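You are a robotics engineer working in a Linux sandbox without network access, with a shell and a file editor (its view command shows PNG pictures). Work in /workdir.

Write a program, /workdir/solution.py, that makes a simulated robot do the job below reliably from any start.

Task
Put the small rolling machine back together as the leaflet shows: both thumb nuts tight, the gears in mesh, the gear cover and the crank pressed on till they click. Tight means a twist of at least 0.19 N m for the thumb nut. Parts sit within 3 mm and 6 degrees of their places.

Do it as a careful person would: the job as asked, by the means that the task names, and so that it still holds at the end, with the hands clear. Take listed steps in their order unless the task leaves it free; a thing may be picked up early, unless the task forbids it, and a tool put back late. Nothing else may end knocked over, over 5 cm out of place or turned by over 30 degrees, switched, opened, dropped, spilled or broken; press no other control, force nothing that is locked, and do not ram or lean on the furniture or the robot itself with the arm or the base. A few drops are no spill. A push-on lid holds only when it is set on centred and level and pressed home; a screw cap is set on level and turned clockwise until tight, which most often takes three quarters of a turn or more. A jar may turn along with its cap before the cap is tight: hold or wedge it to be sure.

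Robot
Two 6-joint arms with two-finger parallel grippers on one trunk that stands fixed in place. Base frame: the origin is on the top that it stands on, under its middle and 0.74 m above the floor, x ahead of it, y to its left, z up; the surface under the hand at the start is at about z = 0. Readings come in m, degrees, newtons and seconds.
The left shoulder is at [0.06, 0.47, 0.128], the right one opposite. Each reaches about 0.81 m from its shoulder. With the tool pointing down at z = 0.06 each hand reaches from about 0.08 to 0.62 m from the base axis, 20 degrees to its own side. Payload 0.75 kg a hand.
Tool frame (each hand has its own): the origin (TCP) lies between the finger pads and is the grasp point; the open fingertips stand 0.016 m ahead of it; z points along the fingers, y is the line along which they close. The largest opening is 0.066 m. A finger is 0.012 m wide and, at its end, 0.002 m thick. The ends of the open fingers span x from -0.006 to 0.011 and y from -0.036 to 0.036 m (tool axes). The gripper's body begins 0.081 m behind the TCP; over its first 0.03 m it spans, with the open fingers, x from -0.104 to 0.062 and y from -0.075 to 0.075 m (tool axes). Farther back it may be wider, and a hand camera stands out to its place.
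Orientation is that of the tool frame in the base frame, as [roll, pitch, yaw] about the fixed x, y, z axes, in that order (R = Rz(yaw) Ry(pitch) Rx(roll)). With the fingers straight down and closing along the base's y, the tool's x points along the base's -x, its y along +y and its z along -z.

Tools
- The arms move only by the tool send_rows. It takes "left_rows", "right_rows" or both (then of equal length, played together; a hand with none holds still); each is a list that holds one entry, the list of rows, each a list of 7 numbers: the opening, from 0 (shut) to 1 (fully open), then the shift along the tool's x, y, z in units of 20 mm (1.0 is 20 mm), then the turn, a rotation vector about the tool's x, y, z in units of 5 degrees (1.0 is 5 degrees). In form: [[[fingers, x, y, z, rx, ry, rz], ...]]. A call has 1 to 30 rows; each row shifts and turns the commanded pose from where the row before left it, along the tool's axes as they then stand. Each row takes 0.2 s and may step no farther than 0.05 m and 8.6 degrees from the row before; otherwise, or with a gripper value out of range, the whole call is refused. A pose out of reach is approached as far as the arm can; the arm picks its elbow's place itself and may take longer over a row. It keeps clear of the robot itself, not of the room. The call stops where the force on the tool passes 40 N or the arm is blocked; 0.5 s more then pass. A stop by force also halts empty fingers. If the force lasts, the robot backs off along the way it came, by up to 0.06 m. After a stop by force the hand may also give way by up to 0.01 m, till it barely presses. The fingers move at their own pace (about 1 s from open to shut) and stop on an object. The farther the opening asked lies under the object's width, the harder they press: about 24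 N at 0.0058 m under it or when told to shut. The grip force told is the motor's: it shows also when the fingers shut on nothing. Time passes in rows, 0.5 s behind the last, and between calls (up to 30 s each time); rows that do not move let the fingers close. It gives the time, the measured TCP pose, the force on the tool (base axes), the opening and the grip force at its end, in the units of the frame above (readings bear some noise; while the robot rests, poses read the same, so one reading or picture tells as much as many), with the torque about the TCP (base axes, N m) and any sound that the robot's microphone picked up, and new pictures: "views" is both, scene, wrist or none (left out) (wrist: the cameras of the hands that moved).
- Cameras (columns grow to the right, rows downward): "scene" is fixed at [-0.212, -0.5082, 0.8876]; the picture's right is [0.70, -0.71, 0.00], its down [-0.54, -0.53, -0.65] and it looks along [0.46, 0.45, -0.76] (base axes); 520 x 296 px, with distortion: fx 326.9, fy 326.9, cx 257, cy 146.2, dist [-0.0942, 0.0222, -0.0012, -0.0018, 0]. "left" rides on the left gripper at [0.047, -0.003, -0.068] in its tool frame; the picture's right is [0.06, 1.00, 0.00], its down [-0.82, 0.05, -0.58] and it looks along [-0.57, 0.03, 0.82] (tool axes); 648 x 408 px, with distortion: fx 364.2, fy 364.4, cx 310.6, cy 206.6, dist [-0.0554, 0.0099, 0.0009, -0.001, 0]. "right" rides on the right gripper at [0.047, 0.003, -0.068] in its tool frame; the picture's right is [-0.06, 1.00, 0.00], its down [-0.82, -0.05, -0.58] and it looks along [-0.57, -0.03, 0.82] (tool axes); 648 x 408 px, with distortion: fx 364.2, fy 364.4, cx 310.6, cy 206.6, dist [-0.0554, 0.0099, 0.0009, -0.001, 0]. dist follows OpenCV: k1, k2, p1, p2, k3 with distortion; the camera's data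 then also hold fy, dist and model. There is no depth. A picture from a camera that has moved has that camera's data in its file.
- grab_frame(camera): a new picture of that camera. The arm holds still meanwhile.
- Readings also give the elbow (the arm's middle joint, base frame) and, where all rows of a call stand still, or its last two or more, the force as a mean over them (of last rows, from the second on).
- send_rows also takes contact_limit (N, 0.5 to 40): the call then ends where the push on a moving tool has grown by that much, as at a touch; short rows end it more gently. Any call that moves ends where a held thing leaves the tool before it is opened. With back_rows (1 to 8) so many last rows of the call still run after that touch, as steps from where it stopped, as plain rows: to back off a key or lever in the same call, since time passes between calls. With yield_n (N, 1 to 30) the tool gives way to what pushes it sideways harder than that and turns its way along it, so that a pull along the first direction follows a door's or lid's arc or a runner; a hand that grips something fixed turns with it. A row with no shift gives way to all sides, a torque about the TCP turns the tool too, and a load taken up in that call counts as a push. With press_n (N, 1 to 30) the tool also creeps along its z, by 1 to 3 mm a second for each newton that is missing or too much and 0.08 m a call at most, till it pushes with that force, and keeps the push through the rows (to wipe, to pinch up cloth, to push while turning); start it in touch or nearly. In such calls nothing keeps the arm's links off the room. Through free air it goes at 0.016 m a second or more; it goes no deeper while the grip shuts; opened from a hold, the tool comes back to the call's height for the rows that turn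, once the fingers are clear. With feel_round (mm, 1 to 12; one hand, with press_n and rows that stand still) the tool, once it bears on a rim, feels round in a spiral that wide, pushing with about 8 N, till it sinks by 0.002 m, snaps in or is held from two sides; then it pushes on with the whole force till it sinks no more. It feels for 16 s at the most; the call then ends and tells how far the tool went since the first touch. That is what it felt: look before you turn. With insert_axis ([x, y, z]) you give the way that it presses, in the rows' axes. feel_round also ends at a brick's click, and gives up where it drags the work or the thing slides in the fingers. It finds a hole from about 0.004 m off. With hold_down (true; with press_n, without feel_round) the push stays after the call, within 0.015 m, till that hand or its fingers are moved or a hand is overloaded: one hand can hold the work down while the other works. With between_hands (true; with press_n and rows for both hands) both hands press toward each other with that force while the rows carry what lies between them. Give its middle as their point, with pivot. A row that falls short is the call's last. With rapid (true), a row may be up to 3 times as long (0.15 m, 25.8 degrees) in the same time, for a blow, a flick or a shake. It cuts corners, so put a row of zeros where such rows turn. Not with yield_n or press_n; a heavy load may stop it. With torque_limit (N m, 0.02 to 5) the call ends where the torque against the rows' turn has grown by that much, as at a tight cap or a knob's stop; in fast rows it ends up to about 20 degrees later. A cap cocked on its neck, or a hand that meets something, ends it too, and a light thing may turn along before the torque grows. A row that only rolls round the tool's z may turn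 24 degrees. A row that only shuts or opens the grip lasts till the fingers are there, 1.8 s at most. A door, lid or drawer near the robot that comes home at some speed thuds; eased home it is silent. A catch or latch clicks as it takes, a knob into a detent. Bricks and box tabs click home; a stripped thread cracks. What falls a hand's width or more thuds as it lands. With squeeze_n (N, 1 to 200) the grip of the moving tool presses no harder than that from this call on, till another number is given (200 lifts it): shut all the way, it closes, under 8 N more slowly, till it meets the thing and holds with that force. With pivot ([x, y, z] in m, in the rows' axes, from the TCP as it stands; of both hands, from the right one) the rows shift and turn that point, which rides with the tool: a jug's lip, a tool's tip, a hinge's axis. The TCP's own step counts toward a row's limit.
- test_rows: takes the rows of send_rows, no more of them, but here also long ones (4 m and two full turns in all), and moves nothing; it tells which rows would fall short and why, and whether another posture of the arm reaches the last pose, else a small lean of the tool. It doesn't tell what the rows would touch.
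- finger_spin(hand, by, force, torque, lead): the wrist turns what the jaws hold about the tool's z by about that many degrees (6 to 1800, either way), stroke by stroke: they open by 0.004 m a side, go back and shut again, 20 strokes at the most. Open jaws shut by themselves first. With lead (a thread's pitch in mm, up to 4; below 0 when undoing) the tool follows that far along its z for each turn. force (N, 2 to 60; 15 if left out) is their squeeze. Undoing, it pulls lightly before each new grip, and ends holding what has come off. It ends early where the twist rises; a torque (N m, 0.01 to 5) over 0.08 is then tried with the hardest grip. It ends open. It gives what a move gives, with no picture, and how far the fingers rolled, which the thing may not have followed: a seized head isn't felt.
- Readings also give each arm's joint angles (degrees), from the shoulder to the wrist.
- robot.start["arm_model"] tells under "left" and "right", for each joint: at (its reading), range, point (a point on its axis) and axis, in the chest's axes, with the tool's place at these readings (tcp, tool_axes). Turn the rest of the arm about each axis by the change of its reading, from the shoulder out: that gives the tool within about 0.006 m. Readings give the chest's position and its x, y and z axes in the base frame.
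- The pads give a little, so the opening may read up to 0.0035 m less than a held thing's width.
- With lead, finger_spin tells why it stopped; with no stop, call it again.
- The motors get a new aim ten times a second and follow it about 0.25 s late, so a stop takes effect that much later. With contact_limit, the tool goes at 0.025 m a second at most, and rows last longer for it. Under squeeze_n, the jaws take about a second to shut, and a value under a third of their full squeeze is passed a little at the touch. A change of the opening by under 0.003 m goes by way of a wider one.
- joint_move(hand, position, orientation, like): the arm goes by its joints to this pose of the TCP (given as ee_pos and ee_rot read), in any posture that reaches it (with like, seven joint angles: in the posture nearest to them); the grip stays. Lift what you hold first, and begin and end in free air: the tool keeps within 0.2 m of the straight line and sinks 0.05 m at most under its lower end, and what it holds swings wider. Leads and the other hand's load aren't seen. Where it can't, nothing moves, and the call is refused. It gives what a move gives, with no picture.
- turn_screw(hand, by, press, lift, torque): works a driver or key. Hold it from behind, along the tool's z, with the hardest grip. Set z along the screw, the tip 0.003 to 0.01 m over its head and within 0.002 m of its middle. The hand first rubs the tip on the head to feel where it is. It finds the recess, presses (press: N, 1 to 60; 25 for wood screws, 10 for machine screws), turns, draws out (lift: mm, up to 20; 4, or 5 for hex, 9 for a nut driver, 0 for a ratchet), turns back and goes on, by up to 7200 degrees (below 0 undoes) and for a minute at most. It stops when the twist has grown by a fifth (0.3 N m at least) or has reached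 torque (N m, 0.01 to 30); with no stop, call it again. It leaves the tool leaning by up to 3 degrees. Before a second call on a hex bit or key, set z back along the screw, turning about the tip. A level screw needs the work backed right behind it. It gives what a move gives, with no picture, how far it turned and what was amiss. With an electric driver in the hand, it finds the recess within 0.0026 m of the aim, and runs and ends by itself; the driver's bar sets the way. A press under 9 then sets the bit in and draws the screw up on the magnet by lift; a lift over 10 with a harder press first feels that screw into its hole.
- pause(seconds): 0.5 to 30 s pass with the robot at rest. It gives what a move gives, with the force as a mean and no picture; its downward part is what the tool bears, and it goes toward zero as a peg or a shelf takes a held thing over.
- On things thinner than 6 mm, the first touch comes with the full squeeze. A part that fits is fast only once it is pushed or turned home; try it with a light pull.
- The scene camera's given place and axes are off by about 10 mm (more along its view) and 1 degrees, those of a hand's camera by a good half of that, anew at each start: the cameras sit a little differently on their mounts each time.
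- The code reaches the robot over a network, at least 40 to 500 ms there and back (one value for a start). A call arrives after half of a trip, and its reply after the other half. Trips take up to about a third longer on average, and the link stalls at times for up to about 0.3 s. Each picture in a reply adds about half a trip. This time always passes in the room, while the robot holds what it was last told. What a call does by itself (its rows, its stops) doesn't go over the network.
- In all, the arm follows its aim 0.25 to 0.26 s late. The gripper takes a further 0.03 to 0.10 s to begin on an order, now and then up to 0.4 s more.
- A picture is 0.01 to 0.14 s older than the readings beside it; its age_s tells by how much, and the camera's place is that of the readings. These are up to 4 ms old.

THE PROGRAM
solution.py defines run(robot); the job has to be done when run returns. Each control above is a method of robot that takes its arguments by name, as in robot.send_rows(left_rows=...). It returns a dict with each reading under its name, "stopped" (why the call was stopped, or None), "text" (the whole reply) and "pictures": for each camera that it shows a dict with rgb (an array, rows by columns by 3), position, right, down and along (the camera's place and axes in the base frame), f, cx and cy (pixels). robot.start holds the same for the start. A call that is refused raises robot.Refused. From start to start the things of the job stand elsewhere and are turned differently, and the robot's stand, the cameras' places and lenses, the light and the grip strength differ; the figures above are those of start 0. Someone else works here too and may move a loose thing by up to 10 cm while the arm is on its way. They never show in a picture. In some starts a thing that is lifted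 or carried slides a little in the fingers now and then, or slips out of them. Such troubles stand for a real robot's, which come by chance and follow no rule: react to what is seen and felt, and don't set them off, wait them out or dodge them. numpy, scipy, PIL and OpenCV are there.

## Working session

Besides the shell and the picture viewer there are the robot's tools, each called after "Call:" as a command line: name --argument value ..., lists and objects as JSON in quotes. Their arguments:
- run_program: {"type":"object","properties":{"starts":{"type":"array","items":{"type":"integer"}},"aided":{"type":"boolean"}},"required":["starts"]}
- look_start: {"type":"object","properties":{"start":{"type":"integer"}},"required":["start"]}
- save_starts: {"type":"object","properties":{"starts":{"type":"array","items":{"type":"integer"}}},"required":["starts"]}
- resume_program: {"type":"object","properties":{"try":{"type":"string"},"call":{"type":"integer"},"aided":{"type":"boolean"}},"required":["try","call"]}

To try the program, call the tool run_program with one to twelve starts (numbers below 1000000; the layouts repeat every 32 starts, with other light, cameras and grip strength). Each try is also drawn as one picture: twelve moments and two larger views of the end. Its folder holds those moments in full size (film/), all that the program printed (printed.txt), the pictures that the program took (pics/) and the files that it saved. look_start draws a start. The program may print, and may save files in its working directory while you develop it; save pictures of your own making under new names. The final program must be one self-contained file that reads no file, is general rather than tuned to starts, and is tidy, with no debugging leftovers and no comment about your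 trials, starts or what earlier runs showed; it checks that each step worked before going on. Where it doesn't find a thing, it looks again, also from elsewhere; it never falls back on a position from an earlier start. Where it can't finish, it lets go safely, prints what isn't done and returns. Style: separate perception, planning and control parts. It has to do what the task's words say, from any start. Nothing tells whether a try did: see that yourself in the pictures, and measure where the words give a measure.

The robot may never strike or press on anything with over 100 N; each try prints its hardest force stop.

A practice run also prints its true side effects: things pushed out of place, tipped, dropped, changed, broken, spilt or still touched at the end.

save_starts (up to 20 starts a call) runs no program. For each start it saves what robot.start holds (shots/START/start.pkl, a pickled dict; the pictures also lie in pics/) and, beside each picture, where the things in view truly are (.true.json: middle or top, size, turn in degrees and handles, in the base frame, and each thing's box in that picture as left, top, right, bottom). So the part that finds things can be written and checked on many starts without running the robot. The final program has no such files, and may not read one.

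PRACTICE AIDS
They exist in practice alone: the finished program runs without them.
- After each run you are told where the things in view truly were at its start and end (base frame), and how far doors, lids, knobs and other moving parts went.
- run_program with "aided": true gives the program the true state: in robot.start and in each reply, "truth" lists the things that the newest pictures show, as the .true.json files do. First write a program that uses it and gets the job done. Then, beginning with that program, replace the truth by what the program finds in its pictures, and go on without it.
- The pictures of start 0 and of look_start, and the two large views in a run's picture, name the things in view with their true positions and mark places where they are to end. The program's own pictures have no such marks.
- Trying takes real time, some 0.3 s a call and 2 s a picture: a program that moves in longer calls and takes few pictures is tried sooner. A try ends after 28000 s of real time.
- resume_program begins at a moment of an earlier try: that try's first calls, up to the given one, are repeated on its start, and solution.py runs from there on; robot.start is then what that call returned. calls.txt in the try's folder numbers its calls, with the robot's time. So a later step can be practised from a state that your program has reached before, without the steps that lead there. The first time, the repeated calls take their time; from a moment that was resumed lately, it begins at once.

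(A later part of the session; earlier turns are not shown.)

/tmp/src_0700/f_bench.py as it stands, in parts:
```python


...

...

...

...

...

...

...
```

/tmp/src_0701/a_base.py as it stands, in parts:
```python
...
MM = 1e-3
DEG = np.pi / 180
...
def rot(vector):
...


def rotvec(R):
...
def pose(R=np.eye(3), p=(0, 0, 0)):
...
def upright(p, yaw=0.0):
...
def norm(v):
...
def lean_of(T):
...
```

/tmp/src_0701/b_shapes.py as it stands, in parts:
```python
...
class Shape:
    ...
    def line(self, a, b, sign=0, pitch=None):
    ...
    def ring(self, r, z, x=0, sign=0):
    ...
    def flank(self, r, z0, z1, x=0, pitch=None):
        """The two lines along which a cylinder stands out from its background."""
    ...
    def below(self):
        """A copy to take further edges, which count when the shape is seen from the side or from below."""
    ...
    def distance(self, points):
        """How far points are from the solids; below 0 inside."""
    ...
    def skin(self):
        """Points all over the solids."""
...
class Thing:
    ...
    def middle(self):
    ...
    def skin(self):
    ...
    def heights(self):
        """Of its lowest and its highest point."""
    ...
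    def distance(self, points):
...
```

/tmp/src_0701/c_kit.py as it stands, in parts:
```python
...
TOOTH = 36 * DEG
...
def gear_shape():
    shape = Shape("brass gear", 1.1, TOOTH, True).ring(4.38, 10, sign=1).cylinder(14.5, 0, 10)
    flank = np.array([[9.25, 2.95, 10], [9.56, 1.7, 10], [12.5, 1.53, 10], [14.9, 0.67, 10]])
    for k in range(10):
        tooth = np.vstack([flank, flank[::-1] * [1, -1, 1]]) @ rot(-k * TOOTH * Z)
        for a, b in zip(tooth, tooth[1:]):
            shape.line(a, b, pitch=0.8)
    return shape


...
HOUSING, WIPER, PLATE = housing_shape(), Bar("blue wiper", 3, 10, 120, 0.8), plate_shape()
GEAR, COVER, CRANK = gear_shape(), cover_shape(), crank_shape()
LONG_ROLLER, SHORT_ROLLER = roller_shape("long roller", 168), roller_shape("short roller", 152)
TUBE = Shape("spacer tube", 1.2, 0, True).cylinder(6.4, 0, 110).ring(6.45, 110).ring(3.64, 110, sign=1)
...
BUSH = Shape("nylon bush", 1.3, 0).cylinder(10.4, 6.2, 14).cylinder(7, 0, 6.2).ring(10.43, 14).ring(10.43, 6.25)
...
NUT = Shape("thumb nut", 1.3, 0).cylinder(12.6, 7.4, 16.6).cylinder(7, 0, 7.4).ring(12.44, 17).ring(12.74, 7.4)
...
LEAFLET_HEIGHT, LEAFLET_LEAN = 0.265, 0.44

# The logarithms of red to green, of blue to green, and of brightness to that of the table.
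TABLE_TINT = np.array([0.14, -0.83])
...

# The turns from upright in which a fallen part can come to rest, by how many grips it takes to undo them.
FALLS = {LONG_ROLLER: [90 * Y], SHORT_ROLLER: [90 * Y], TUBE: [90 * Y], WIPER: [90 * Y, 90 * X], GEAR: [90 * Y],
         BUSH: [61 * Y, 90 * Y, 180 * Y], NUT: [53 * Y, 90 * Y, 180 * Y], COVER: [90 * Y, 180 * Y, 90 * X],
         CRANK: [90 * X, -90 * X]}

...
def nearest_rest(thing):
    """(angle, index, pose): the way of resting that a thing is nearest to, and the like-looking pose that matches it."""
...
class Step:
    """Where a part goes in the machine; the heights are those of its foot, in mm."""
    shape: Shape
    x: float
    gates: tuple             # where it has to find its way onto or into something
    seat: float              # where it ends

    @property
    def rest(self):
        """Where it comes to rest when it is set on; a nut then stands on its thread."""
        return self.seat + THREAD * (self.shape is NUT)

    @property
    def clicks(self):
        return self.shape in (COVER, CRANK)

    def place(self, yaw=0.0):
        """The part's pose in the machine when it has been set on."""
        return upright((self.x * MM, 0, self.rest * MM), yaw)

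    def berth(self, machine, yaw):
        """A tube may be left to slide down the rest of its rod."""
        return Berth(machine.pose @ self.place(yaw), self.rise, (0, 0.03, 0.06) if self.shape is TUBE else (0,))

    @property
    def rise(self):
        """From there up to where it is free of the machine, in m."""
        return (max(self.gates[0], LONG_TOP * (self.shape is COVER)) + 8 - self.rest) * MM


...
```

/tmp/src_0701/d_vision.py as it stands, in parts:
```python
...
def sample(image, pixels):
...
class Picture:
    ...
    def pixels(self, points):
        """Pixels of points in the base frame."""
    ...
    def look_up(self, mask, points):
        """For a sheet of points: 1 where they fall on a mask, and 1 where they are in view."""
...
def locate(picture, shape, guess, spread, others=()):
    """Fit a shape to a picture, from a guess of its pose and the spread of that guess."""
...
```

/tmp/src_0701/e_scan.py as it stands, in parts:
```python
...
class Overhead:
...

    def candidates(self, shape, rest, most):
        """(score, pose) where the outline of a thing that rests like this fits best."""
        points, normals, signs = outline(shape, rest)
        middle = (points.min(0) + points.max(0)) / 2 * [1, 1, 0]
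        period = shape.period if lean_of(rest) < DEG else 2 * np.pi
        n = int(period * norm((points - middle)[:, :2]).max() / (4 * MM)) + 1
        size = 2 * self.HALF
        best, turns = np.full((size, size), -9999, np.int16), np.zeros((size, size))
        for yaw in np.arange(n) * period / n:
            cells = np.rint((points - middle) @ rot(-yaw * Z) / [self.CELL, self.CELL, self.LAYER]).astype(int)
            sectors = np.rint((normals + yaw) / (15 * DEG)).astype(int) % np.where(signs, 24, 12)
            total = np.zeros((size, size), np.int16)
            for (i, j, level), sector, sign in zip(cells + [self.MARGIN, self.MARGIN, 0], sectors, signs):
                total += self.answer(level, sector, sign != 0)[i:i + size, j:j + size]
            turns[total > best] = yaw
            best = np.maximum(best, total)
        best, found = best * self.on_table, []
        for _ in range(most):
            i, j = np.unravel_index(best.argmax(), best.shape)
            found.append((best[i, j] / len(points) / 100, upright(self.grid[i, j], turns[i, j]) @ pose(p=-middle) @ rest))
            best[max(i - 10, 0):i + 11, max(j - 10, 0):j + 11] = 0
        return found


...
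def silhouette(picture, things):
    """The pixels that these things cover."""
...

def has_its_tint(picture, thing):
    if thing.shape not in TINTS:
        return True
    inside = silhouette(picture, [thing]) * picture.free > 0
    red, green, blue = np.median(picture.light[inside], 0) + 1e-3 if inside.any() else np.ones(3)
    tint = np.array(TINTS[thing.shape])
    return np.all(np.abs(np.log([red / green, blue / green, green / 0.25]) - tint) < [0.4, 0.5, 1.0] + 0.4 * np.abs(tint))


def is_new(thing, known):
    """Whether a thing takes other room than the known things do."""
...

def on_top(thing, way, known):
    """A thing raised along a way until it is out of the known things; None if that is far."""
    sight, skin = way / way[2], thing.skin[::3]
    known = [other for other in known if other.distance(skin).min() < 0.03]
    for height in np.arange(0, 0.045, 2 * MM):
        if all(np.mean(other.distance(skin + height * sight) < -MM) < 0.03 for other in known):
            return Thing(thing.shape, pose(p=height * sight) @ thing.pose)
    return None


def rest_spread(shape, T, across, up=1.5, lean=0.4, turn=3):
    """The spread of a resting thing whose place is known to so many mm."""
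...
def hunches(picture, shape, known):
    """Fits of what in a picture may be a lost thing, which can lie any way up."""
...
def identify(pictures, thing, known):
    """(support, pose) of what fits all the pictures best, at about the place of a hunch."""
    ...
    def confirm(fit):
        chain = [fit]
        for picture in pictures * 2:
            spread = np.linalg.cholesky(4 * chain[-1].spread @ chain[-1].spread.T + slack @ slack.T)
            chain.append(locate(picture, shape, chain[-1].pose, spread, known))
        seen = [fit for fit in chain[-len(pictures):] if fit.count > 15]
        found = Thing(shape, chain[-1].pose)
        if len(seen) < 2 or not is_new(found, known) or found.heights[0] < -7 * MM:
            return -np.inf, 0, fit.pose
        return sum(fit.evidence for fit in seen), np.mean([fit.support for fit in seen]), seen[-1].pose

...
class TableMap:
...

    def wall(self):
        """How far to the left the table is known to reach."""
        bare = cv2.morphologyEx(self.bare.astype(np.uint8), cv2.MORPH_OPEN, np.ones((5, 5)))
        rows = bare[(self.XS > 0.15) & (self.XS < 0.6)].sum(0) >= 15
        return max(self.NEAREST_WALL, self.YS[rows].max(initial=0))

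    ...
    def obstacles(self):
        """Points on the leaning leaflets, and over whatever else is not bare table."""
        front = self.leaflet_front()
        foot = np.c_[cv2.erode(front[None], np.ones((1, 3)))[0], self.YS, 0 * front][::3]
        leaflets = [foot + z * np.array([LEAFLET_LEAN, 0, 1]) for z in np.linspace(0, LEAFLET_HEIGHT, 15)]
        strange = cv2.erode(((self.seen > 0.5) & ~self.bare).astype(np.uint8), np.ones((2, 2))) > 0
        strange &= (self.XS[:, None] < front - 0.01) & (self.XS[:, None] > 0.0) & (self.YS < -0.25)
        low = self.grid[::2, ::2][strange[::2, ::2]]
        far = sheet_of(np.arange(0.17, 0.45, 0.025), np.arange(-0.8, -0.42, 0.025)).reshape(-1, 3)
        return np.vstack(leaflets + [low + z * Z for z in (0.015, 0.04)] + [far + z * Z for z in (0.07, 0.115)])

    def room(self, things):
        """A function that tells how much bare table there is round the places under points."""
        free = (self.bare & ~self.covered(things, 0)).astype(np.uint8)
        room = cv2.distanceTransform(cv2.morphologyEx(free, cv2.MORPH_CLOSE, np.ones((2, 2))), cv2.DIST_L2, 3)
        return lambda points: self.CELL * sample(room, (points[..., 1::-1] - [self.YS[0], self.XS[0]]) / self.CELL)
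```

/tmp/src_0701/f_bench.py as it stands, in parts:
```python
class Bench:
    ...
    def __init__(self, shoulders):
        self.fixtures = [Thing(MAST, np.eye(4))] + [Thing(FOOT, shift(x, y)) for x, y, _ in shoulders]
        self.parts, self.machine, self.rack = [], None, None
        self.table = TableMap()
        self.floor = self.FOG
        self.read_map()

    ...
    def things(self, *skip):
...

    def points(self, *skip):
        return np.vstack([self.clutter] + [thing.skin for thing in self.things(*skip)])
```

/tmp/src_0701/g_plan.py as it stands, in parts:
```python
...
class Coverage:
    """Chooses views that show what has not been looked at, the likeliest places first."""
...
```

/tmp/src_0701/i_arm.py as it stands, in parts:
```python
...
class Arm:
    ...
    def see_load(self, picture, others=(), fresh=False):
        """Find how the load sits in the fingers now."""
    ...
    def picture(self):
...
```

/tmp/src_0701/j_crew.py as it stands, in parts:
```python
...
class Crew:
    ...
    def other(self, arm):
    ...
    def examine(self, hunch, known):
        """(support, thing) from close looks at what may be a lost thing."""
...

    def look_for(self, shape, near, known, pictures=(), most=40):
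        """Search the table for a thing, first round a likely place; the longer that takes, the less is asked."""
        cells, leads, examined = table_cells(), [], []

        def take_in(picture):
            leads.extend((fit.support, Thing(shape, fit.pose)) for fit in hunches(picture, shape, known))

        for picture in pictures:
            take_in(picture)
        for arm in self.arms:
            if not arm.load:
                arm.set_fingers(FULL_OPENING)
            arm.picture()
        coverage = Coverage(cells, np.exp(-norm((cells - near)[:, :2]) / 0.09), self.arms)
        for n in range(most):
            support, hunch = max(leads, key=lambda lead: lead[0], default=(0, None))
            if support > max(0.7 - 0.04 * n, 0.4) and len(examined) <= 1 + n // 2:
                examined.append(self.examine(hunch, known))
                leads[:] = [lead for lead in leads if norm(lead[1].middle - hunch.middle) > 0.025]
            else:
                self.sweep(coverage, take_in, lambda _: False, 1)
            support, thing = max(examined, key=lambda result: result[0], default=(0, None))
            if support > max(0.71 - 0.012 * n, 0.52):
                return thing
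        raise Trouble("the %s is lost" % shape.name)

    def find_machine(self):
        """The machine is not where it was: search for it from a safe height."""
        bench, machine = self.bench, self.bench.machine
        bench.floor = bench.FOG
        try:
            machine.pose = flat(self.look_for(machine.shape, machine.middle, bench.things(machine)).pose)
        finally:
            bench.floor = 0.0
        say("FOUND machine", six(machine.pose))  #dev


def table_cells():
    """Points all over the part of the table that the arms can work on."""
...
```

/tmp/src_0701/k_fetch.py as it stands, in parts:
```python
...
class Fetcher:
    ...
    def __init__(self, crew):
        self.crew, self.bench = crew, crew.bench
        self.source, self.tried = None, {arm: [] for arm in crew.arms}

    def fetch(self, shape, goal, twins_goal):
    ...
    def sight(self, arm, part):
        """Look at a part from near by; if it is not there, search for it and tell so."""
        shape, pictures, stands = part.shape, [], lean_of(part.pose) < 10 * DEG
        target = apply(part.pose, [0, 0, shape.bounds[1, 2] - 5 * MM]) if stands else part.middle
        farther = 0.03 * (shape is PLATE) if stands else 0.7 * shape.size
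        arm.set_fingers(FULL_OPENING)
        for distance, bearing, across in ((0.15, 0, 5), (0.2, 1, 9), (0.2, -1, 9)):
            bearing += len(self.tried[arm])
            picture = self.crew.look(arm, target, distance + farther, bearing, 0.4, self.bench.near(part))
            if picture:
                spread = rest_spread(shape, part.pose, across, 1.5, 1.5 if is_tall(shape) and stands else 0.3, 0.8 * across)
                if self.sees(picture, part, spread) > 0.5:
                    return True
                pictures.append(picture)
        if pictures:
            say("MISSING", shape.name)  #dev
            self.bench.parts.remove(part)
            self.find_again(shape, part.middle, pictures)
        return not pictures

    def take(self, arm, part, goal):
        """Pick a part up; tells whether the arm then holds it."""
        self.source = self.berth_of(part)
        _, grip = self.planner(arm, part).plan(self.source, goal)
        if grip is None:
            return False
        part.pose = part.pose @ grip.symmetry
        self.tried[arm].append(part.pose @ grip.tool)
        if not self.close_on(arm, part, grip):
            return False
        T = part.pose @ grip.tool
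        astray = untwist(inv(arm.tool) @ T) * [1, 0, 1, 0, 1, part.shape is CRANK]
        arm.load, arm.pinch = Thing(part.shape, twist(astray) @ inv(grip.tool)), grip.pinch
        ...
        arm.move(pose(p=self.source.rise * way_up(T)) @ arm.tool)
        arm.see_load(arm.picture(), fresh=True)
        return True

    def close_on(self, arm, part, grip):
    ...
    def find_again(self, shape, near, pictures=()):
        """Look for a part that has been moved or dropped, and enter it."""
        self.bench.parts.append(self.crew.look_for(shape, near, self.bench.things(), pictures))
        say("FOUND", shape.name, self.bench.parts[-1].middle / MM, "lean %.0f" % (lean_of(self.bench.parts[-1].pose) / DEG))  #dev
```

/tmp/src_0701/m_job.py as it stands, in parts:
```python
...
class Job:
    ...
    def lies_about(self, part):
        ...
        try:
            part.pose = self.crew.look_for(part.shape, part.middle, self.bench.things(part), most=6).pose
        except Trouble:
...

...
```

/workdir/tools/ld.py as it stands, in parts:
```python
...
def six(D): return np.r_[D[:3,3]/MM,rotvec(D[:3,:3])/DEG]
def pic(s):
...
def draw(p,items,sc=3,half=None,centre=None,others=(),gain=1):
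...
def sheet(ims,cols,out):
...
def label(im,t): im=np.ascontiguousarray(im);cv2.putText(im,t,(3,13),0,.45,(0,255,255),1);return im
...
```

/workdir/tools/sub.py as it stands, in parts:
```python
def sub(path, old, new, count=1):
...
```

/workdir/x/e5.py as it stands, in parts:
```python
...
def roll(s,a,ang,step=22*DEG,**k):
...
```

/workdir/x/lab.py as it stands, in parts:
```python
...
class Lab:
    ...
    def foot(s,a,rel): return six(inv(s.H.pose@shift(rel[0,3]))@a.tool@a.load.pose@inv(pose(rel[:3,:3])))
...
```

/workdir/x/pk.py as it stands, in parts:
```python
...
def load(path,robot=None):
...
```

```bash
cd /workdir && python - <<'E'
exec(open('tools/sub.py').read())
import numpy as np
from scipy.spatial.transform import Rotation as R
print((R.from_rotvec([0,np.pi/2,0])*R.from_rotvec([0,0,np.radians(18)])).as_rotvec(degrees=True))
sub('c_kit.py','''    for k in range(10):
        tooth = np.vstack([flank, flank[::-1] * [1, -1, 1]]) @ rot(-k * TOOTH * Z)
        for a, b in zip(tooth, tooth[1:]):
            shape.line(a, b, pitch=0.8)
    return shape
''','''    teeth = [np.vstack([flank, flank[::-1] * [1, -1, 1]]) @ rot(-k * TOOTH * Z) for k in range(10)]
    lines = [line for tooth in teeth for line in zip(tooth, tooth[1:])]
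    for a, b in lines:
        shape.line(a, b, pitch=0.8)
    underside = shape.below().ring(4.38, 0, sign=-1)
    for a, b in lines:
        underside.line(a - 10 * Z, b - 10 * Z, pitch=0.8)
    for tip in (tip for tooth in teeth for tip in tooth[3:5]):
        underside.line(tip, tip - 10 * Z)
    return shape
''')
s=open('src/c_kit.py').read()
a=s.index('# The logarithms of red to green');b=s.index('# The turns from upright')
s=s[:a]+'''# Tints are the logarithms of red to green, of blue to green, and of brightness to that of the table.
TABLE_TINT = np.array([0.14, -0.83])
TINTS = {
    LONG_ROLLER: [(-0.45, 0.3), (-0.85, 0.15), (-1.5, 0.8)], SHORT_ROLLER: [(-0.45, 0.3), (-0.85, 0.15), (-1.5, 0.8)],
    WIPER: [(-2.0, -0.1), (-0.15, 1.6), (-2.8, 0.6)], TUBE: [(-0.7, 0.28), (-0.9, 0.3), (-9, -0.6)],
    PLATE: [(-0.6, 0.25), (-0.6, 0.4), (-0.8, 1.8)], BUSH: [(-0.6, 0.2), (-0.6, 0.3), (-0.6, 2.0)],
    NUT: [(-0.6, 0.3), (-0.68, 0.4), (-1.4, 2.0)], GEAR: [(-0.1, 0.9), (-9, -1.15), (-2.2, 1.0)],
    COVER: [(-9, -0.85), (-0.5, 0.5), (-2.0, 0.9)], CRANK: [(-9, 0), (-0.6, 0.45), (-1.4, 0.9)],
}

'''+s[b:]
open('src/c_kit.py','w').write(s)
sub('c_kit.py','''FALLS = {LONG_ROLLER: [90 * Y], SHORT_ROLLER: [90 * Y], TUBE: [90 * Y], WIPER: [90 * Y, 90 * X], GEAR: [90 * Y],
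         BUSH: [61 * Y, 90 * Y, 180 * Y], NUT: [53 * Y, 90 * Y, 180 * Y], COVER: [90 * Y, 180 * Y, 90 * X],
         CRANK: [90 * X, -90 * X]}''','''FALLS = {LONG_ROLLER: [90 * Y], SHORT_ROLLER: [90 * Y], TUBE: [90 * Y], WIPER: [90 * Y, 90 * X],
         BUSH: [61 * Y, 90 * Y, 180 * Y], NUT: [53 * Y, 90 * Y, 180 * Y], COVER: [90 * Y, 180 * Y, 90 * X],
         CRANK: [90 * X, -90 * X], GEAR: [rotvec(rot(90 * DEG * Y) @ rot(TOOTH / 2 * Z)) / DEG]}''')
sub('e_scan.py','''def has_its_tint(picture, thing):
    if thing.shape not in TINTS:
        return True
    inside = silhouette(picture, [thing]) * picture.free > 0
    red, green, blue = np.median(picture.light[inside], 0) + 1e-3 if inside.any() else np.ones(3)
    tint = np.array(TINTS[thing.shape])
    return np.all(np.abs(np.log([red / green, blue / green, green / 0.25]) - tint) < [0.4, 0.5, 1.0] + 0.4 * np.abs(tint))
''','''def is_tint_of(shape, light):
    """Which of these colours a shape may have."""
    red, green, blue = np.moveaxis(np.log(light + 1e-3), -1, 0)
    tints = red - green, blue - green, green - np.log(0.25)
    return np.all([(low < tint) & (tint < high) for tint, (low, high) in zip(tints, TINTS.get(shape, [(-9, 9)]))], 0)


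def has_its_tint(picture, thing):
    inside = silhouette(picture, [thing]) * picture.free > 0
    return inside.any() and is_tint_of(thing.shape, np.median(picture.light[inside], 0))
''')
sub('e_scan.py','''    def candidates(self, shape, rest, most):''','''    def tinted(self, shape, height):
        """The cells over which the picture has the colour of a shape."""
        mask = is_tint_of(shape, self.picture.light) & (self.picture.free > 0)
        tinted, seen = (cv2.blur(image, (13, 13)) for image in self.picture.look_up(mask, self.grid + height * Z))
        return tinted >= 0.15 * seen

    def candidates(self, shape, rest, most):''')
sub('e_scan.py','''        best, found = best * self.on_table, []''','''        best, found = best * self.on_table * self.tinted(shape, Thing(shape, rest).middle[2]), []''')
sub('e_scan.py','''        seen = [fit for fit in chain[-len(pictures):] if fit.count > 15]
        found = Thing(shape, chain[-1].pose)
        if len(seen) < 2 or not is_new(found, known) or found.heights[0] < -7 * MM:
            return''','''        seen = [fit for fit in chain[-len(pictures):] if fit.count > 15]
        found = Thing(shape, chain[-1].pose)
        if len(seen) < 2 or not is_new(found, known) or not is_borne(found, known) \\
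                or sum(has_its_tint(picture, found) for picture in pictures) < len(seen) / 2:
            return''')
sub('e_scan.py','''def on_top(thing, way, known):''','''def is_borne(thing, known):
    """Whether a thing rests on the table or on a known thing."""
    lowest = thing.heights[0]
    return abs(lowest) < 8 * MM or lowest > 0 and any(other.distance(thing.skin).min() < 7 * MM for other in known)


def on_top(thing, way, known):''')
sub('e_scan.py','''        leaflets = [foot + z * np.array([LEAFLET_LEAN, 0, 1]) for z in np.linspace(0, LEAFLET_HEIGHT, 15)]
        strange = cv2.erode(((self.seen > 0.5) & ~self.bare).astype(np.uint8), np.ones((2, 2))) > 0
        strange &= (self.XS[:, None] < front - 0.01) & (self.XS[:, None] > 0.0) & (self.YS < -0.25)
''','''        behind = np.maximum(np.roll(foot[:, 0], 1), np.roll(foot[:, 0], -1)) - foot[:, 0]
        leaflets = []
        for z in np.linspace(0, LEAFLET_HEIGHT, 15):
            # A leaflet stands like a tent; its open ends lie where the front jumps back.
            depths = np.arange(0.02, 2 * LEAFLET_LEAN * (LEAFLET_HEIGHT - z), 0.02)
            face = foot + z * np.array([LEAFLET_LEAN, 0, 1])
            leaflets += [face] + [face[behind > 0.05] + depth * X for depth in depths]
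        strange = self.strange & (self.XS[:, None] < front - 0.01) & (self.XS[:, None] > 0.0) & (self.YS < -0.25)
''')
sub('e_scan.py','''    def wall(self):''','''    @property
    def strange(self):
        """The cells that were seen to hold something other than the kit."""
        return cv2.erode(((self.seen > 0.5) & ~self.bare).astype(np.uint8), np.ones((2, 2))) > 0

    def read(self, image, points):
        """The values of an image of the cells under points."""
        return sample(np.float32(image), (points[..., 1::-1] - [self.YS[0], self.XS[0]]) / self.CELL)

    def wall(self):''')
sub('e_scan.py','''        return lambda points: self.CELL * sample(room, (points[..., 1::-1] - [self.YS[0], self.XS[0]]) / self.CELL)''','''        return lambda points: self.CELL * self.read(room, points)''')
sub('f_bench.py','''        self.parts, self.machine, self.rack = [], None, None
''','''        self.parts, self.machine, self.rack = [], None, None
        self.phantoms = []
''')
sub('f_bench.py','''    def points(self, *skip):''','''    def doubt(self, hunch):
        """From 0 to 2: how far a hunch lies on something strange, or where a find has come to nothing before."""
        strange = self.table.read(self.table.strange, hunch.skin[None]).mean()
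        return min(2 * strange, 1) + any(norm(hunch.middle - place) < 0.025 for place in self.phantoms)

    def points(self, *skip):''')
sub('j_crew.py','''    def look_for(self, shape, near, known, pictures=(), most=40):
        """Search the table for a thing, first round a likely place; the longer that takes, the less is asked."""
        cells, leads, examined = table_cells(), [], []

        def take_in(picture):
            leads.extend((fit.support, Thing(shape, fit.pose)) for fit in hunches(picture, shape, known))
''','''    def look_for(self, shape, places, known, pictures=(), most=40):
        """Search the table for a thing, first round likely places; the longer that takes, the less is asked."""
        cells, leads, examined = table_cells(), [], []

        def take_in(picture):
            for fit in hunches(picture, shape, known):
                hunch = Thing(shape, fit.pose)
                leads.append((fit.support - 0.2 * self.bench.doubt(hunch), hunch))
''')
sub('j_crew.py','''Coverage(cells, np.exp(-norm((cells - near)[:, :2]) / 0.09), self.arms)''','''Coverage(cells, sum(np.exp(-norm((cells - place)[:, :2]) / 0.09) for place in places), self.arms)''')
sub('j_crew.py','''                examined.append(self.examine(hunch, known))
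''','''                support, thing = self.examine(hunch, known)
                examined.append((support - 0.08 * self.bench.doubt(thing), thing))
''')
sub('j_crew.py','self.look_for(machine.shape, machine.middle,','self.look_for(machine.shape, [machine.middle],')
sub('m_job.py','look_for(part.shape, part.middle,','look_for(part.shape, [part.middle],')
sub('k_fetch.py','''        self.bench.parts.append(self.crew.look_for(shape, near, self.bench.things(), pictures))
''','''        self.places = [near] + self.places[-1:]
        self.bench.parts.append(self.crew.look_for(shape, self.places, self.bench.things(), pictures))
''')
sub('k_fetch.py','''        self.source, self.tried = None, {arm: [] for arm in crew.arms}
''','''        self.source, self.places, self.tried = None, [], {arm: [] for arm in crew.arms}
''')
sub('k_fetch.py','''            self.bench.parts.remove(part)
            self.find_again(shape, part.middle, pictures)''','''            self.bench.parts.remove(part)
            self.bench.phantoms.append(part.middle)
            self.find_again(shape, part.middle, pictures)''')
sub('k_fetch.py','''        arm.see_load(arm.picture(), fresh=True)
        return True''','''        arm.see_load(arm.picture(), fresh=True)
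        self.places = []
        return True''')
E
cat x/pk.py
```

```text
[14.12665761 89.19220591 14.12665761]
import pickle,io,types
def _shapes():
    d={v.name:v for v in list(globals().values()) if isinstance(v,Shape)}
    for k in range(len(STEPS)+1): machine_shape(k).key=f'machine{k}';d[f'machine{k}']=machine_shape(k)
    for k in range(len(STEPS)+1):
        for i,t in enumerate(STEPS): machine_shape(k,t).key=f'machine{k}-{i}';d[f'machine{k}-{i}']=machine_shape(k,t)
    return d
SHAPES=_shapes()
def key(sh): return getattr(sh,'key',sh.name)
class Pk(pickle.Pickler):
    def persistent_id(s,o):
        if isinstance(o,Shape): return ('shape',key(o)) if key(o) in SHAPES else ('none',0)
        if isinstance(o,type) and globals().get(o.__name__) is o and o.__module__==Shape.__module__: return ('class',o.__name__)
        if type(o).__name__=='Tap': return ('robot',0)
        if isinstance(o,Pinch): return ('pinch',[(k.name,i) for k,v in PINCHES.items() for i,p in enumerate(v) if p is o][0])
        if isinstance(o,Step): return ('step',[i for i,t in enumerate(STEPS) if t is o][0])
    def reducer_override(s,o):
        if isinstance(o,Picture): return (object.__new__,(Picture,),{k:(v.astype(np.uint8) if k=='free' else v) for k,v in o.__dict__.items() if k in('size','focal','centre','lens','pose','free','joints')})
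        if isinstance(o,Arm): return (object.__new__,(Arm,),o.__dict__|dict(reply={k:v for k,v in o.reply.items() if k!='pictures'}))
        return NotImplemented
def dump(o,path):
    import gzip
    with gzip.open(path,'wb',1) as f: Pk(f).dump(o)
def load(path,robot=None):
    import gzip
    class U(pickle.Unpickler):
        def persistent_load(s,p): return SHAPES[p[1]] if p[0]=='shape' else globals()[p[1]] if p[0]=='class' else robot if p[0]=='robot' else STEPS[p[1]] if p[0]=='step' else PINCHES[SHAPES[p[1][0]]][p[1][1]] if p[0]=='pinch' else None
    o=U(gzip.open(path,'rb')).load()
    if isinstance(o[0],Job):
        o[0].fetcher.tried={a:[] for a in o[0].crew.arms}
        for a in o[0].crew.arms: a.__dict__.setdefault('latched',False)
    return o
```

```bash
cd /workdir && python - <<'E'
exec(open('tools/sub.py').read())
sub('f_bench.py','''        self.phantoms = []
''','')
s=open('src/f_bench.py').read()
a=s.index('    def doubt(self');b=s.index('    def points(self')
open('src/f_bench.py','w').write(s[:a]+s[b:])
sub('k_fetch.py','''            self.bench.phantoms.append(part.middle)
''','')
sub('k_fetch.py','self.places = [near] + self.places[-1:]','self.places.append(near)')
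sub('j_crew.py','''        """Search the table for a thing, first round likely places; the longer that takes, the less is asked."""
        cells, leads, examined = table_cells(), [], []

        def take_in(picture):
            for fit in hunches(picture, shape, known):
                hunch = Thing(shape, fit.pose)
                leads.append((fit.support - 0.2 * self.bench.doubt(hunch), hunch))
''','''        """Search the table for a thing; the longer that takes, the less is asked.

        The places are where it last was, and where it has since been thought to be but was not.
        """
        cells, table, leads, examined = table_cells(), self.bench.table, [], []

        def doubt(thing):
            strange = table.read(table.strange, thing.skin[None]).mean()
            return min(2 * strange, 1) + any(norm(thing.middle - place) < 0.025 for place in places[1:])

        def take_in(picture):
            for fit in hunches(picture, shape, known):
                hunch = Thing(shape, fit.pose)
                leads.append((fit.support - 0.2 * doubt(hunch), hunch))
''')
sub('j_crew.py','0.08 * self.bench.doubt(thing)','0.08 * doubt(thing)')
sub('j_crew.py','''        coverage = Coverage(cells, sum(np.exp(-norm((cells - place)[:, :2]) / 0.09) for place in places), self.arms)
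''','''        chances = sum(np.exp(-norm((cells - place)[:, :2]) / 0.09) for place in (places[0], places[-1]))
        coverage = Coverage(cells, chances, self.arms)
''')
sub('x/pk.py',"o[0].fetcher.tried={a:[] for a in o[0].crew.arms}","o[0].fetcher.tried={a:[] for a in o[0].crew.arms};o[0].fetcher.places=[]")
E
cat > /tmp/a.py <<'E'
exec(open('/workdir/tools/ld.py').read())
cv2.setNumThreads(1)
S=pickle.load(open('runs/055_start66/shots.pkl','rb'))
job=load('runs/055_start66/state_820.gz')[0];b=job.bench
known=[t for t in b.things() if t.shape is not GEAR];c=np.array([.252,-.169,.015]);T=b.table
for i in (150,161,172,190,200,206,260,273,151,153,157,162):
    p=pic(S[i]);t0=time.time()
    print(i,[('%.2f'%f.support,(Thing(GEAR,f.pose).middle-c).round(3)*1000,round(lean_of(f.pose)/DEG),'%.1f'%T.read(T.strange,Thing(GEAR,f.pose).skin[None]).mean()) for f in hunches(p,GEAR,known)],'%.1f'%(time.time()-t0))
ims=[]
for ids in ((150,161,190),(150,172,206),(200,260,273)):
    P=[pic(S[i]) for i in ids];sup,Tt=identify(P,Thing(GEAR,upright(c*[1,1,0])),known);print(ids,sup,six(Tt),Thing(GEAR,Tt).middle,nearest_rest(Thing(GEAR,Tt))[0]/DEG)
    for p in P:
        d=norm(p.pose[:3,3]-c);f=locate(p,GEAR,Tt,rest_spread(GEAR,Tt,2));ims.append(label(cv2.resize(draw(p,[(GEAR,f.pose)],10,.03*364/d,p.pixels(c)),(400,400),interpolation=cv2.INTER_AREA),'%.2f'%f.support))
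sheet(ims,3,'v/a.png')
E
python /tmp/a.py | cut -c1-400
```

```text
150 [('0.55', array([-1., -4.,  1.]), 88, '0.0'), ('0.48', array([2., 8., 8.]), 91, '0.0')] 0.4
161 [('0.68', array([ -6.,   1., -12.]), 98, '0.0')] 0.4
172 [] 0.6
190 [('0.70', array([-6., -8., -5.]), 88, '0.0')] 0.6
200 [('0.53', array([-0., -2.,  8.]), 91, '0.0'), ('0.52', array([ 2.,  9., -0.]), 90, '0.0')] 0.4
206 [('0.45', array([-1., -6., -4.]), 72, '0.0')] 0.3
260 [('0.44', array([11., -2.,  4.]), 81, '0.0')] 0.3
273 [] 0.2
151 [] 0.2
153 [] 0.2
157 [] 0.3
162 [] 0.2
(150, 161, 190) 0.6356165228459384 [ 245.82 -171.65   15.42    8.06   89.3    -8.08] [ 0.25 -0.17  0.02] 17.97758516116224
(150, 172, 206) 0.6098739269378481 [ 259.36 -172.82   15.28 -122.07   11.07  122.87] [ 0.25 -0.17  0.02] 17.366390600491727
(200, 260, 273) 0.620500257492953 [ 257.06 -173.59   13.36  106.96  -44.37 -112.15] [ 0.25 -0.17  0.01] 17.913760326043132
```

View /workdir/v/a.png

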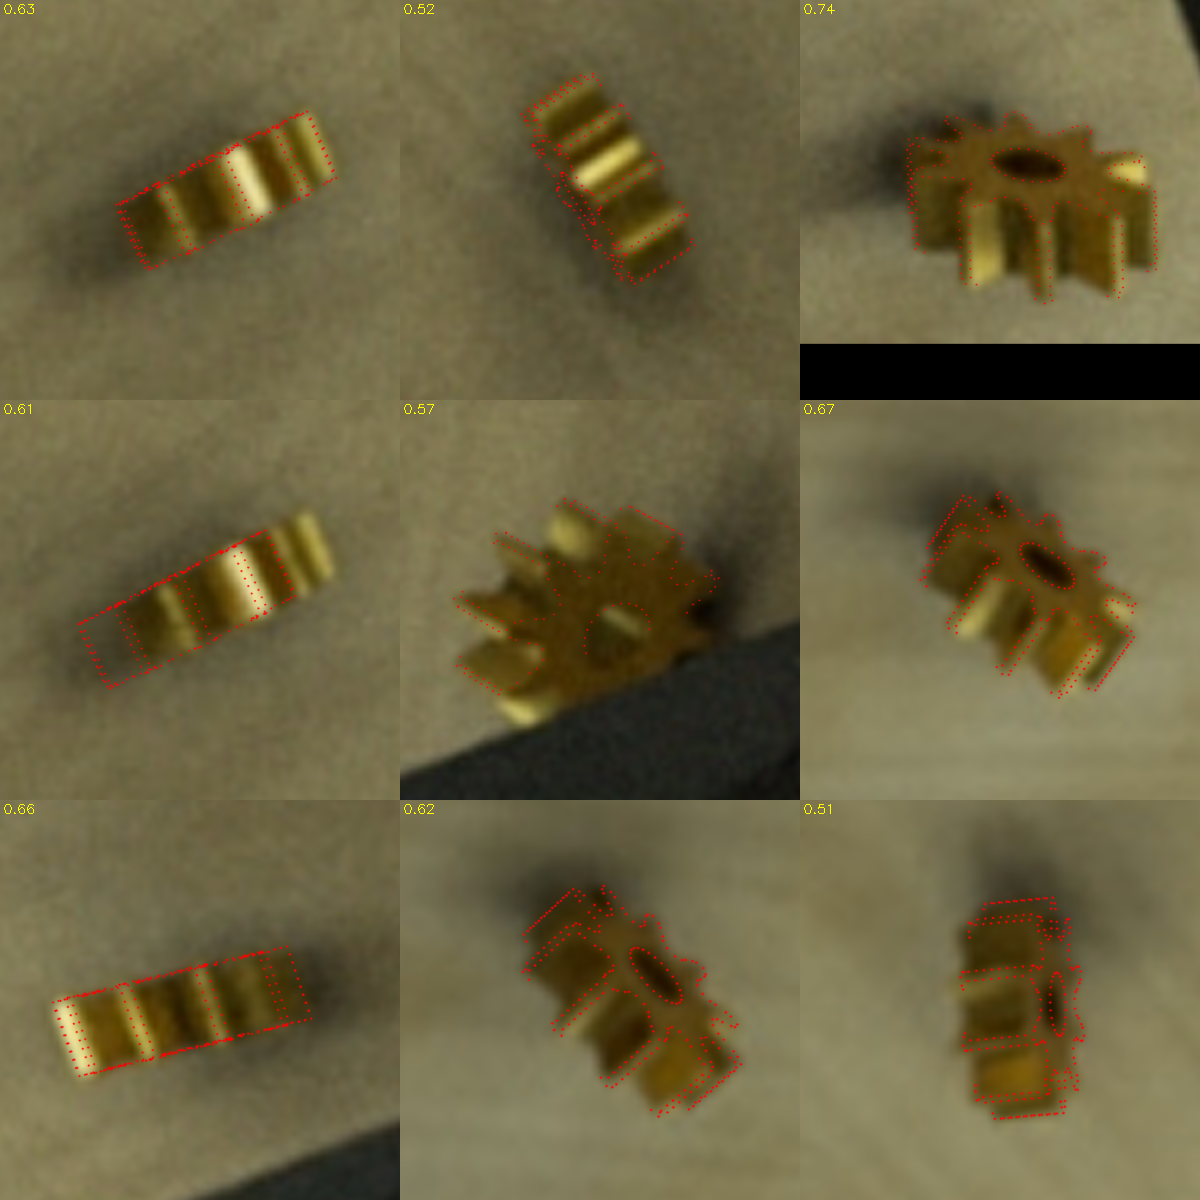

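```bash
cd /workdir && python - <<'E'
exec(open('tools/sub.py').read())
sub('c_kit.py','''FALLS = {LONG_ROLLER: [90 * Y], SHORT_ROLLER: [90 * Y], TUBE: [90 * Y], WIPER: [90 * Y, 90 * X],
         BUSH: [61 * Y, 90 * Y, 180 * Y], NUT: [53 * Y, 90 * Y, 180 * Y], COVER: [90 * Y, 180 * Y, 90 * X],
         CRANK: [90 * X, -90 * X], GEAR: [rotvec(rot(90 * DEG * Y) @ rot(TOOTH / 2 * Z)) / DEG]}''','''FALLS = {LONG_ROLLER: [90 * Y], SHORT_ROLLER: [90 * Y], TUBE: [90 * Y], WIPER: [90 * Y, 90 * X], GEAR: [90 * Y],
         BUSH: [61 * Y, 90 * Y, 180 * Y], NUT: [53 * Y, 90 * Y, 180 * Y], COVER: [90 * Y, 180 * Y, 90 * X],
         CRANK: [90 * X, -90 * X]}''')
E
cat > tools/t_false.py <<'E'
exec(open('/workdir/tools/ld.py').read())
cv2.setNumThreads(1)
S=pickle.load(open('runs/055_start66/shots.pkl','rb'))
job=load('runs/055_start66/state_820.gz')[0];b=job.bench;T=b.table
known=b.things()
def doubt(t): return min(2*T.read(T.strange,t.skin[None]).mean(),1)
for shape in (BUSH,NUT,CRANK,SHORT_ROLLER,TUBE,WIPER,COVER,PLATE):
    o=[]
    for ids in ((151,152,153),(154,155,156),(162,163,164),(150,157,161),(180,181,182)):
        P=[pic(S[i]) for i in ids];H=[(f.support-.2*doubt(Thing(shape,f.pose)),Thing(shape,f.pose)) for p in P for f in hunches(p,shape,known)]
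        if H:
            s,h=max(H,key=lambda h:h[0]);s2,T2=identify(P,h,known);t=Thing(shape,T2);o.append('%d %.2f>%.2f d%.1f %s'%(len(H),s,s2,doubt(t),(t.middle/MM).round()))
    print(shape.name,o,flush=True)
E
(timeout 570 python tools/t_lost.py 0:99:3 > v/lost1a.txt 2>&1 &) ; timeout 500 python tools/t_false.py | cut -c1-400
```

```text
nylon bush ['1 0.45>0.43 d1.0 [435. -30.  18.]', '3 0.47>0.53 d1.0 [428.  85.   5.]', '2 0.50>0.35 d0.0 [487. -92.   4.]', '1 0.43>0.35 d0.7 [468. -76.  15.]']
thumb nut ['4 0.41>0.37 d1.0 [430.  77.  11.]', '1 0.54>0.40 d1.0 [431.  83.   5.]', '2 0.48>0.42 d1.0 [434.  65.   5.]', '1 0.33>0.39 d1.0 [427. 149.  10.]']
crank ['6 0.51>0.56 d1.0 [444. -37.   7.]', '2 0.34>0.00 d0.4 [460. -70.   8.]', '3 0.51>0.55 d1.0 [442.  49.  12.]', '4 0.47>0.60 d0.8 [439. -31.  13.]', '3 0.51>0.30 d0.3 [468. -86.  17.]']
short roller ['3 0.37>0.39 d1.0 [436.  17.   5.]', '2 0.36>0.53 d1.0 [437.  92.  16.]', '3 0.26>0.47 d1.0 [438. -13.   8.]', '6 0.44>0.63 d1.0 [432. -13.  10.]', '4 0.38>0.44 d1.0 [435. -11.  14.]']
spacer tube ['7 0.28>0.00 d1.0 [445.  86.  57.]', '6 0.64>0.00 d1.0 [441.  68.  55.]', '8 0.24>0.28 d1.0 [460.  91.  53.]']
blue wiper ['2 0.42>0.48 d1.0 [430.  15.  60.]', '3 0.42>0.00 d1.0 [478.  95.  62.]', '3 0.72>0.47 d0.0 [205.  65.  79.]', '14 0.41>0.42 d1.0 [453.  69.  64.]']
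gear cover ['4 0.98>0.97 d0.0 [ 90. -86.  16.]']
side plate ['5 0.40>0.48 d1.0 [450. -14.   3.]', '7 0.36>0.39 d1.0 [487. -52.   4.]', '7 0.30>0.42 d1.0 [453.   7.   4.]', '4 0.39>0.52 d1.0 [452. -15.   7.]', '5 0.28>0.42 d1.0 [450.  -2.  14.]']
```

```bash
cd /workdir && python - <<'E'
exec(open('tools/sub.py').read())
sub('j_crew.py','0.08 * doubt(thing)','0.15 * doubt(thing)')
E
timeout 420 python tools/t_lost.py 1:99:3 > v/lost1b.txt 2>&1; sort -n v/lost1a.txt v/lost1b.txt | cut -c1-150
```

```text
0 ok  blue wip ['0.85', '0.79', '0.82'] sup 0.78 err [ 1.1  0.4 -0.4] tilt 0/0 false 7 ['0.76>0.00'] 33s
1 ok  blue wip ['-', '0.84', '1.00'] sup 0.73 err [-1.1 -1.2  4.1] tilt 99/100 false 7 ['1.00>0.00'] 28s
3 ok  blue wip ['0.79', '0.86', '0.73'] sup 0.86 err [-0.3 -0.4 -0.8] tilt 89/90 false 12 ['0.53>0.50'] 31s
4 ok  blue wip ['0.89', '0.74', '0.83'] sup 0.82 err [-0.  -0.3 -0.6] tilt 90/90 false 1 ['0.76>0.00'] 34s
6 ok  blue wip ['0.99', '0.93', '1.00'] sup 0.98 err [ 0.6  0.2 -1.7] tilt 90/90 false 8 ['0.52>0.00'] 28s
7 ok  blue wip ['0.86', '0.81', '0.98'] sup 0.82 err [-1.8 -3.4  3.4] tilt 2/0 false 3 ['0.91>0.00'] 30s
9 ok  brass ge ['0.99', '0.91', '0.94'] sup 0.94 err [0.7 0.8 0.5] tilt 1/0 false 0 [] 9s
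10 ok  brass ge ['1.00', '0.80', '0.93'] sup 0.91 err [0.3 0.9 0.5] tilt 2/0 false 0 [] 9s
12 ok  brass ge ['0.99', '0.95', '0.99'] sup 0.98 err [-0.1  0.8  0.3] tilt 1/0 false 0 [] 10s
13 ok  brass ge ['0.99', '0.93', '0.94'] sup 0.97 err [-0.6 -0.7  0.1] tilt 1/0 false 0 [] 8s
15 ok  brass ge ['1.00', '0.96', '0.84'] sup 0.96 err [0.2 0.4 0.2] tilt 1/0 false 0 [] 11s
16 ok  brass ge ['0.96', '0.89', '0.88'] sup 0.91 err [ 1.   0.2 -0. ] tilt 1/0 false 0 [] 11s
18 ok  brass ge ['0.85', '0.90', '0.76'] sup 0.85 err [-2.3 -0.8 -1.8] tilt 14/14 false 0 [] 10s
19 ok  crank ['-', '-', '0.48'] sup 0.69 err [1.2 1.9 1.8] tilt 93/90 false 4 ['0.51>0.54'] 26s
21 ok  crank ['-', '0.63', '0.67'] sup 0.69 err [-0.2 -1.1  1.4] tilt 92/90 false 1 ['0.43>0.46'] 28s
22 of 23
22 ok  crank ['0.82', '0.69', '0.82'] sup 0.79 err [-0.8 -1.6 -0.2] tilt 2/0 false 11 ['0.81>0.00'] 28s
24 ok  gear cov ['1.00', '1.00', '1.00'] sup 1.00 err [ 0.9  1.1 -0.3] tilt 1/0 false 0 [] 16s
25 ok  gear cov ['0.94', '0.94', '0.99'] sup 0.95 err [0.9 0.3 0.3] tilt 180/180 false 0 [] 19s
27 ok  gear cov ['0.97', '0.98', '0.96'] sup 0.80 err [-3.2 -1.2 -0.7] tilt 180/178 false 0 [] 17s
28 ok  long rol ['0.48', '0.79', '0.48'] sup 0.63 err [-1.5  1.9 -0.5] tilt 90/90 false 1 ['0.50>0.58'] 16s
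30 ok  long rol ['0.82', '0.75', '-'] sup 0.79 err [ 1.   1.2 -2.1] tilt 1/0 false 2 ['0.75>0.66'] 14s
31 ok  long rol ['0.67', '0.89', '0.55'] sup 0.67 err [-3.6 -5.7  0.1] tilt 88/90 false 1 ['0.42>0.00'] 17s
33 ok  nylon bu ['0.89', '0.96', '1.00'] sup 0.95 err [ 1.8  0.6 -1.2] tilt 0/0 false 4 ['0.58>0.00'] 23s
34 ok  nylon bu ['0.91', '0.98', '1.00'] sup 0.97 err [-1.5 -1.1 -1.4] tilt 1/0 false 7 ['0.73>0.00'] 24s
36 ok  nylon bu ['0.92', '1.00', '1.00'] sup 0.98 err [ 0.6 -0.2 -1.1] tilt 0/0 false 8 ['0.57>0.39'] 26s
37 ok  nylon bu ['0.85', '0.90', '0.79'] sup 0.85 err [ 0.3  0.1 -1.2] tilt 179/180 false 8 ['0.56>0.58'] 22s
39 ok  nylon bu ['0.77', '0.93', '0.46'] sup 0.90 err [ 0.6  0.3 -1.7] tilt 0/0 false 0 [] 13s
40 ok  nylon bu ['0.92', '0.99', '1.00'] sup 0.97 err [ 1.4 -1.1 -1.2] tilt 1/0 false 5 ['0.54>0.44'] 24s
42 BAD short ro ['0.67', '0.78', '0.60'] sup 0.60 err [ 1.1  2.8 -2.3] tilt 89/88 false 0 [] 9s
43 ok  short ro ['0.67', '0.71', '0.53'] sup 0.72 err [-1.6  0.3 -3.2] tilt 90/90 false 0 [] 10s
45 ok  side pla ['1.00', '0.99', '1.00'] sup 1.00 err [1.3 0.8 0. ] tilt 14/14 false 0 [] 6s
46 ok  side pla ['0.99', '1.00', '1.00'] sup 1.00 err [-1.   1.1 -0.4] tilt 1/0 false 0 [] 8s
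48 ok  side pla ['1.00', '1.00', '1.00'] sup 1.00 err [ 1.3  0.  -0.1] tilt 30/30 false 1 ['0.60>0.53'] 10s
49 ok  side pla ['1.00', '0.96', '0.99'] sup 0.98 err [-4.2  0.1 -2.5] tilt 1/0 false 2 ['0.49>0.00'] 14s
51 ok  spacer t ['0.95', '0.89', '-'] sup 0.88 err [ 1.4  1.3 -0.5] tilt 0/0 false 2 ['0.66>0.00'] 12s
52 ok  spacer t ['0.47', '0.82', '0.52'] sup 0.77 err [0.2 0.3 1. ] tilt 89/90 false 2 ['0.55>0.00'] 15s
54 ok  spacer t ['0.90', '0.91', '0.88'] sup 0.89 err [ 0.9  0.1 -0.3] tilt 1/0 false 2 ['0.44>0.00'] 16s
55 BAD spacer t ['0.89', '0.90', '0.93'] sup 0.96 err [-41.8 -52.   25.5] tilt 0/0 false 1 ['0.43>0.96'] 17s
57 ok  spacer t ['0.95', '0.91', '0.90'] sup 0.87 err [-2.6 -3.5  1.8] tilt 2/0 false 1 ['0.53>0.00'] 13s
58 ok  thumb nu ['0.92', '0.95', '1.00'] sup 0.94 err [ 0.6  0.2 -1.6] tilt 1/0 false 7 ['0.58>0.53'] 31s
60 ok  thumb nu ['0.71', '-', '-'] sup 0.74 err [ 0.4 -0.7 -1. ] tilt 89/90 false 8 ['0.70>0.42'] 28s
61 ok  thumb nu ['0.87', '0.67', '0.93'] sup 0.89 err [ 0.1  0.3 -2.5] tilt 2/0 false 3 ['0.50>0.45'] 24s
63 ok  thumb nu ['0.79', '0.87', '1.00'] sup 0.90 err [ 0.6  1.2 -0.6] tilt 2/0 false 8 ['0.60>0.00'] 23s
66 ok  thumb nu ['0.89', '0.91', '1.00'] sup 0.93 err [-3.9 -0.4 -4.6] tilt 1/0 false 8 ['0.63>0.31'] 26s
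```

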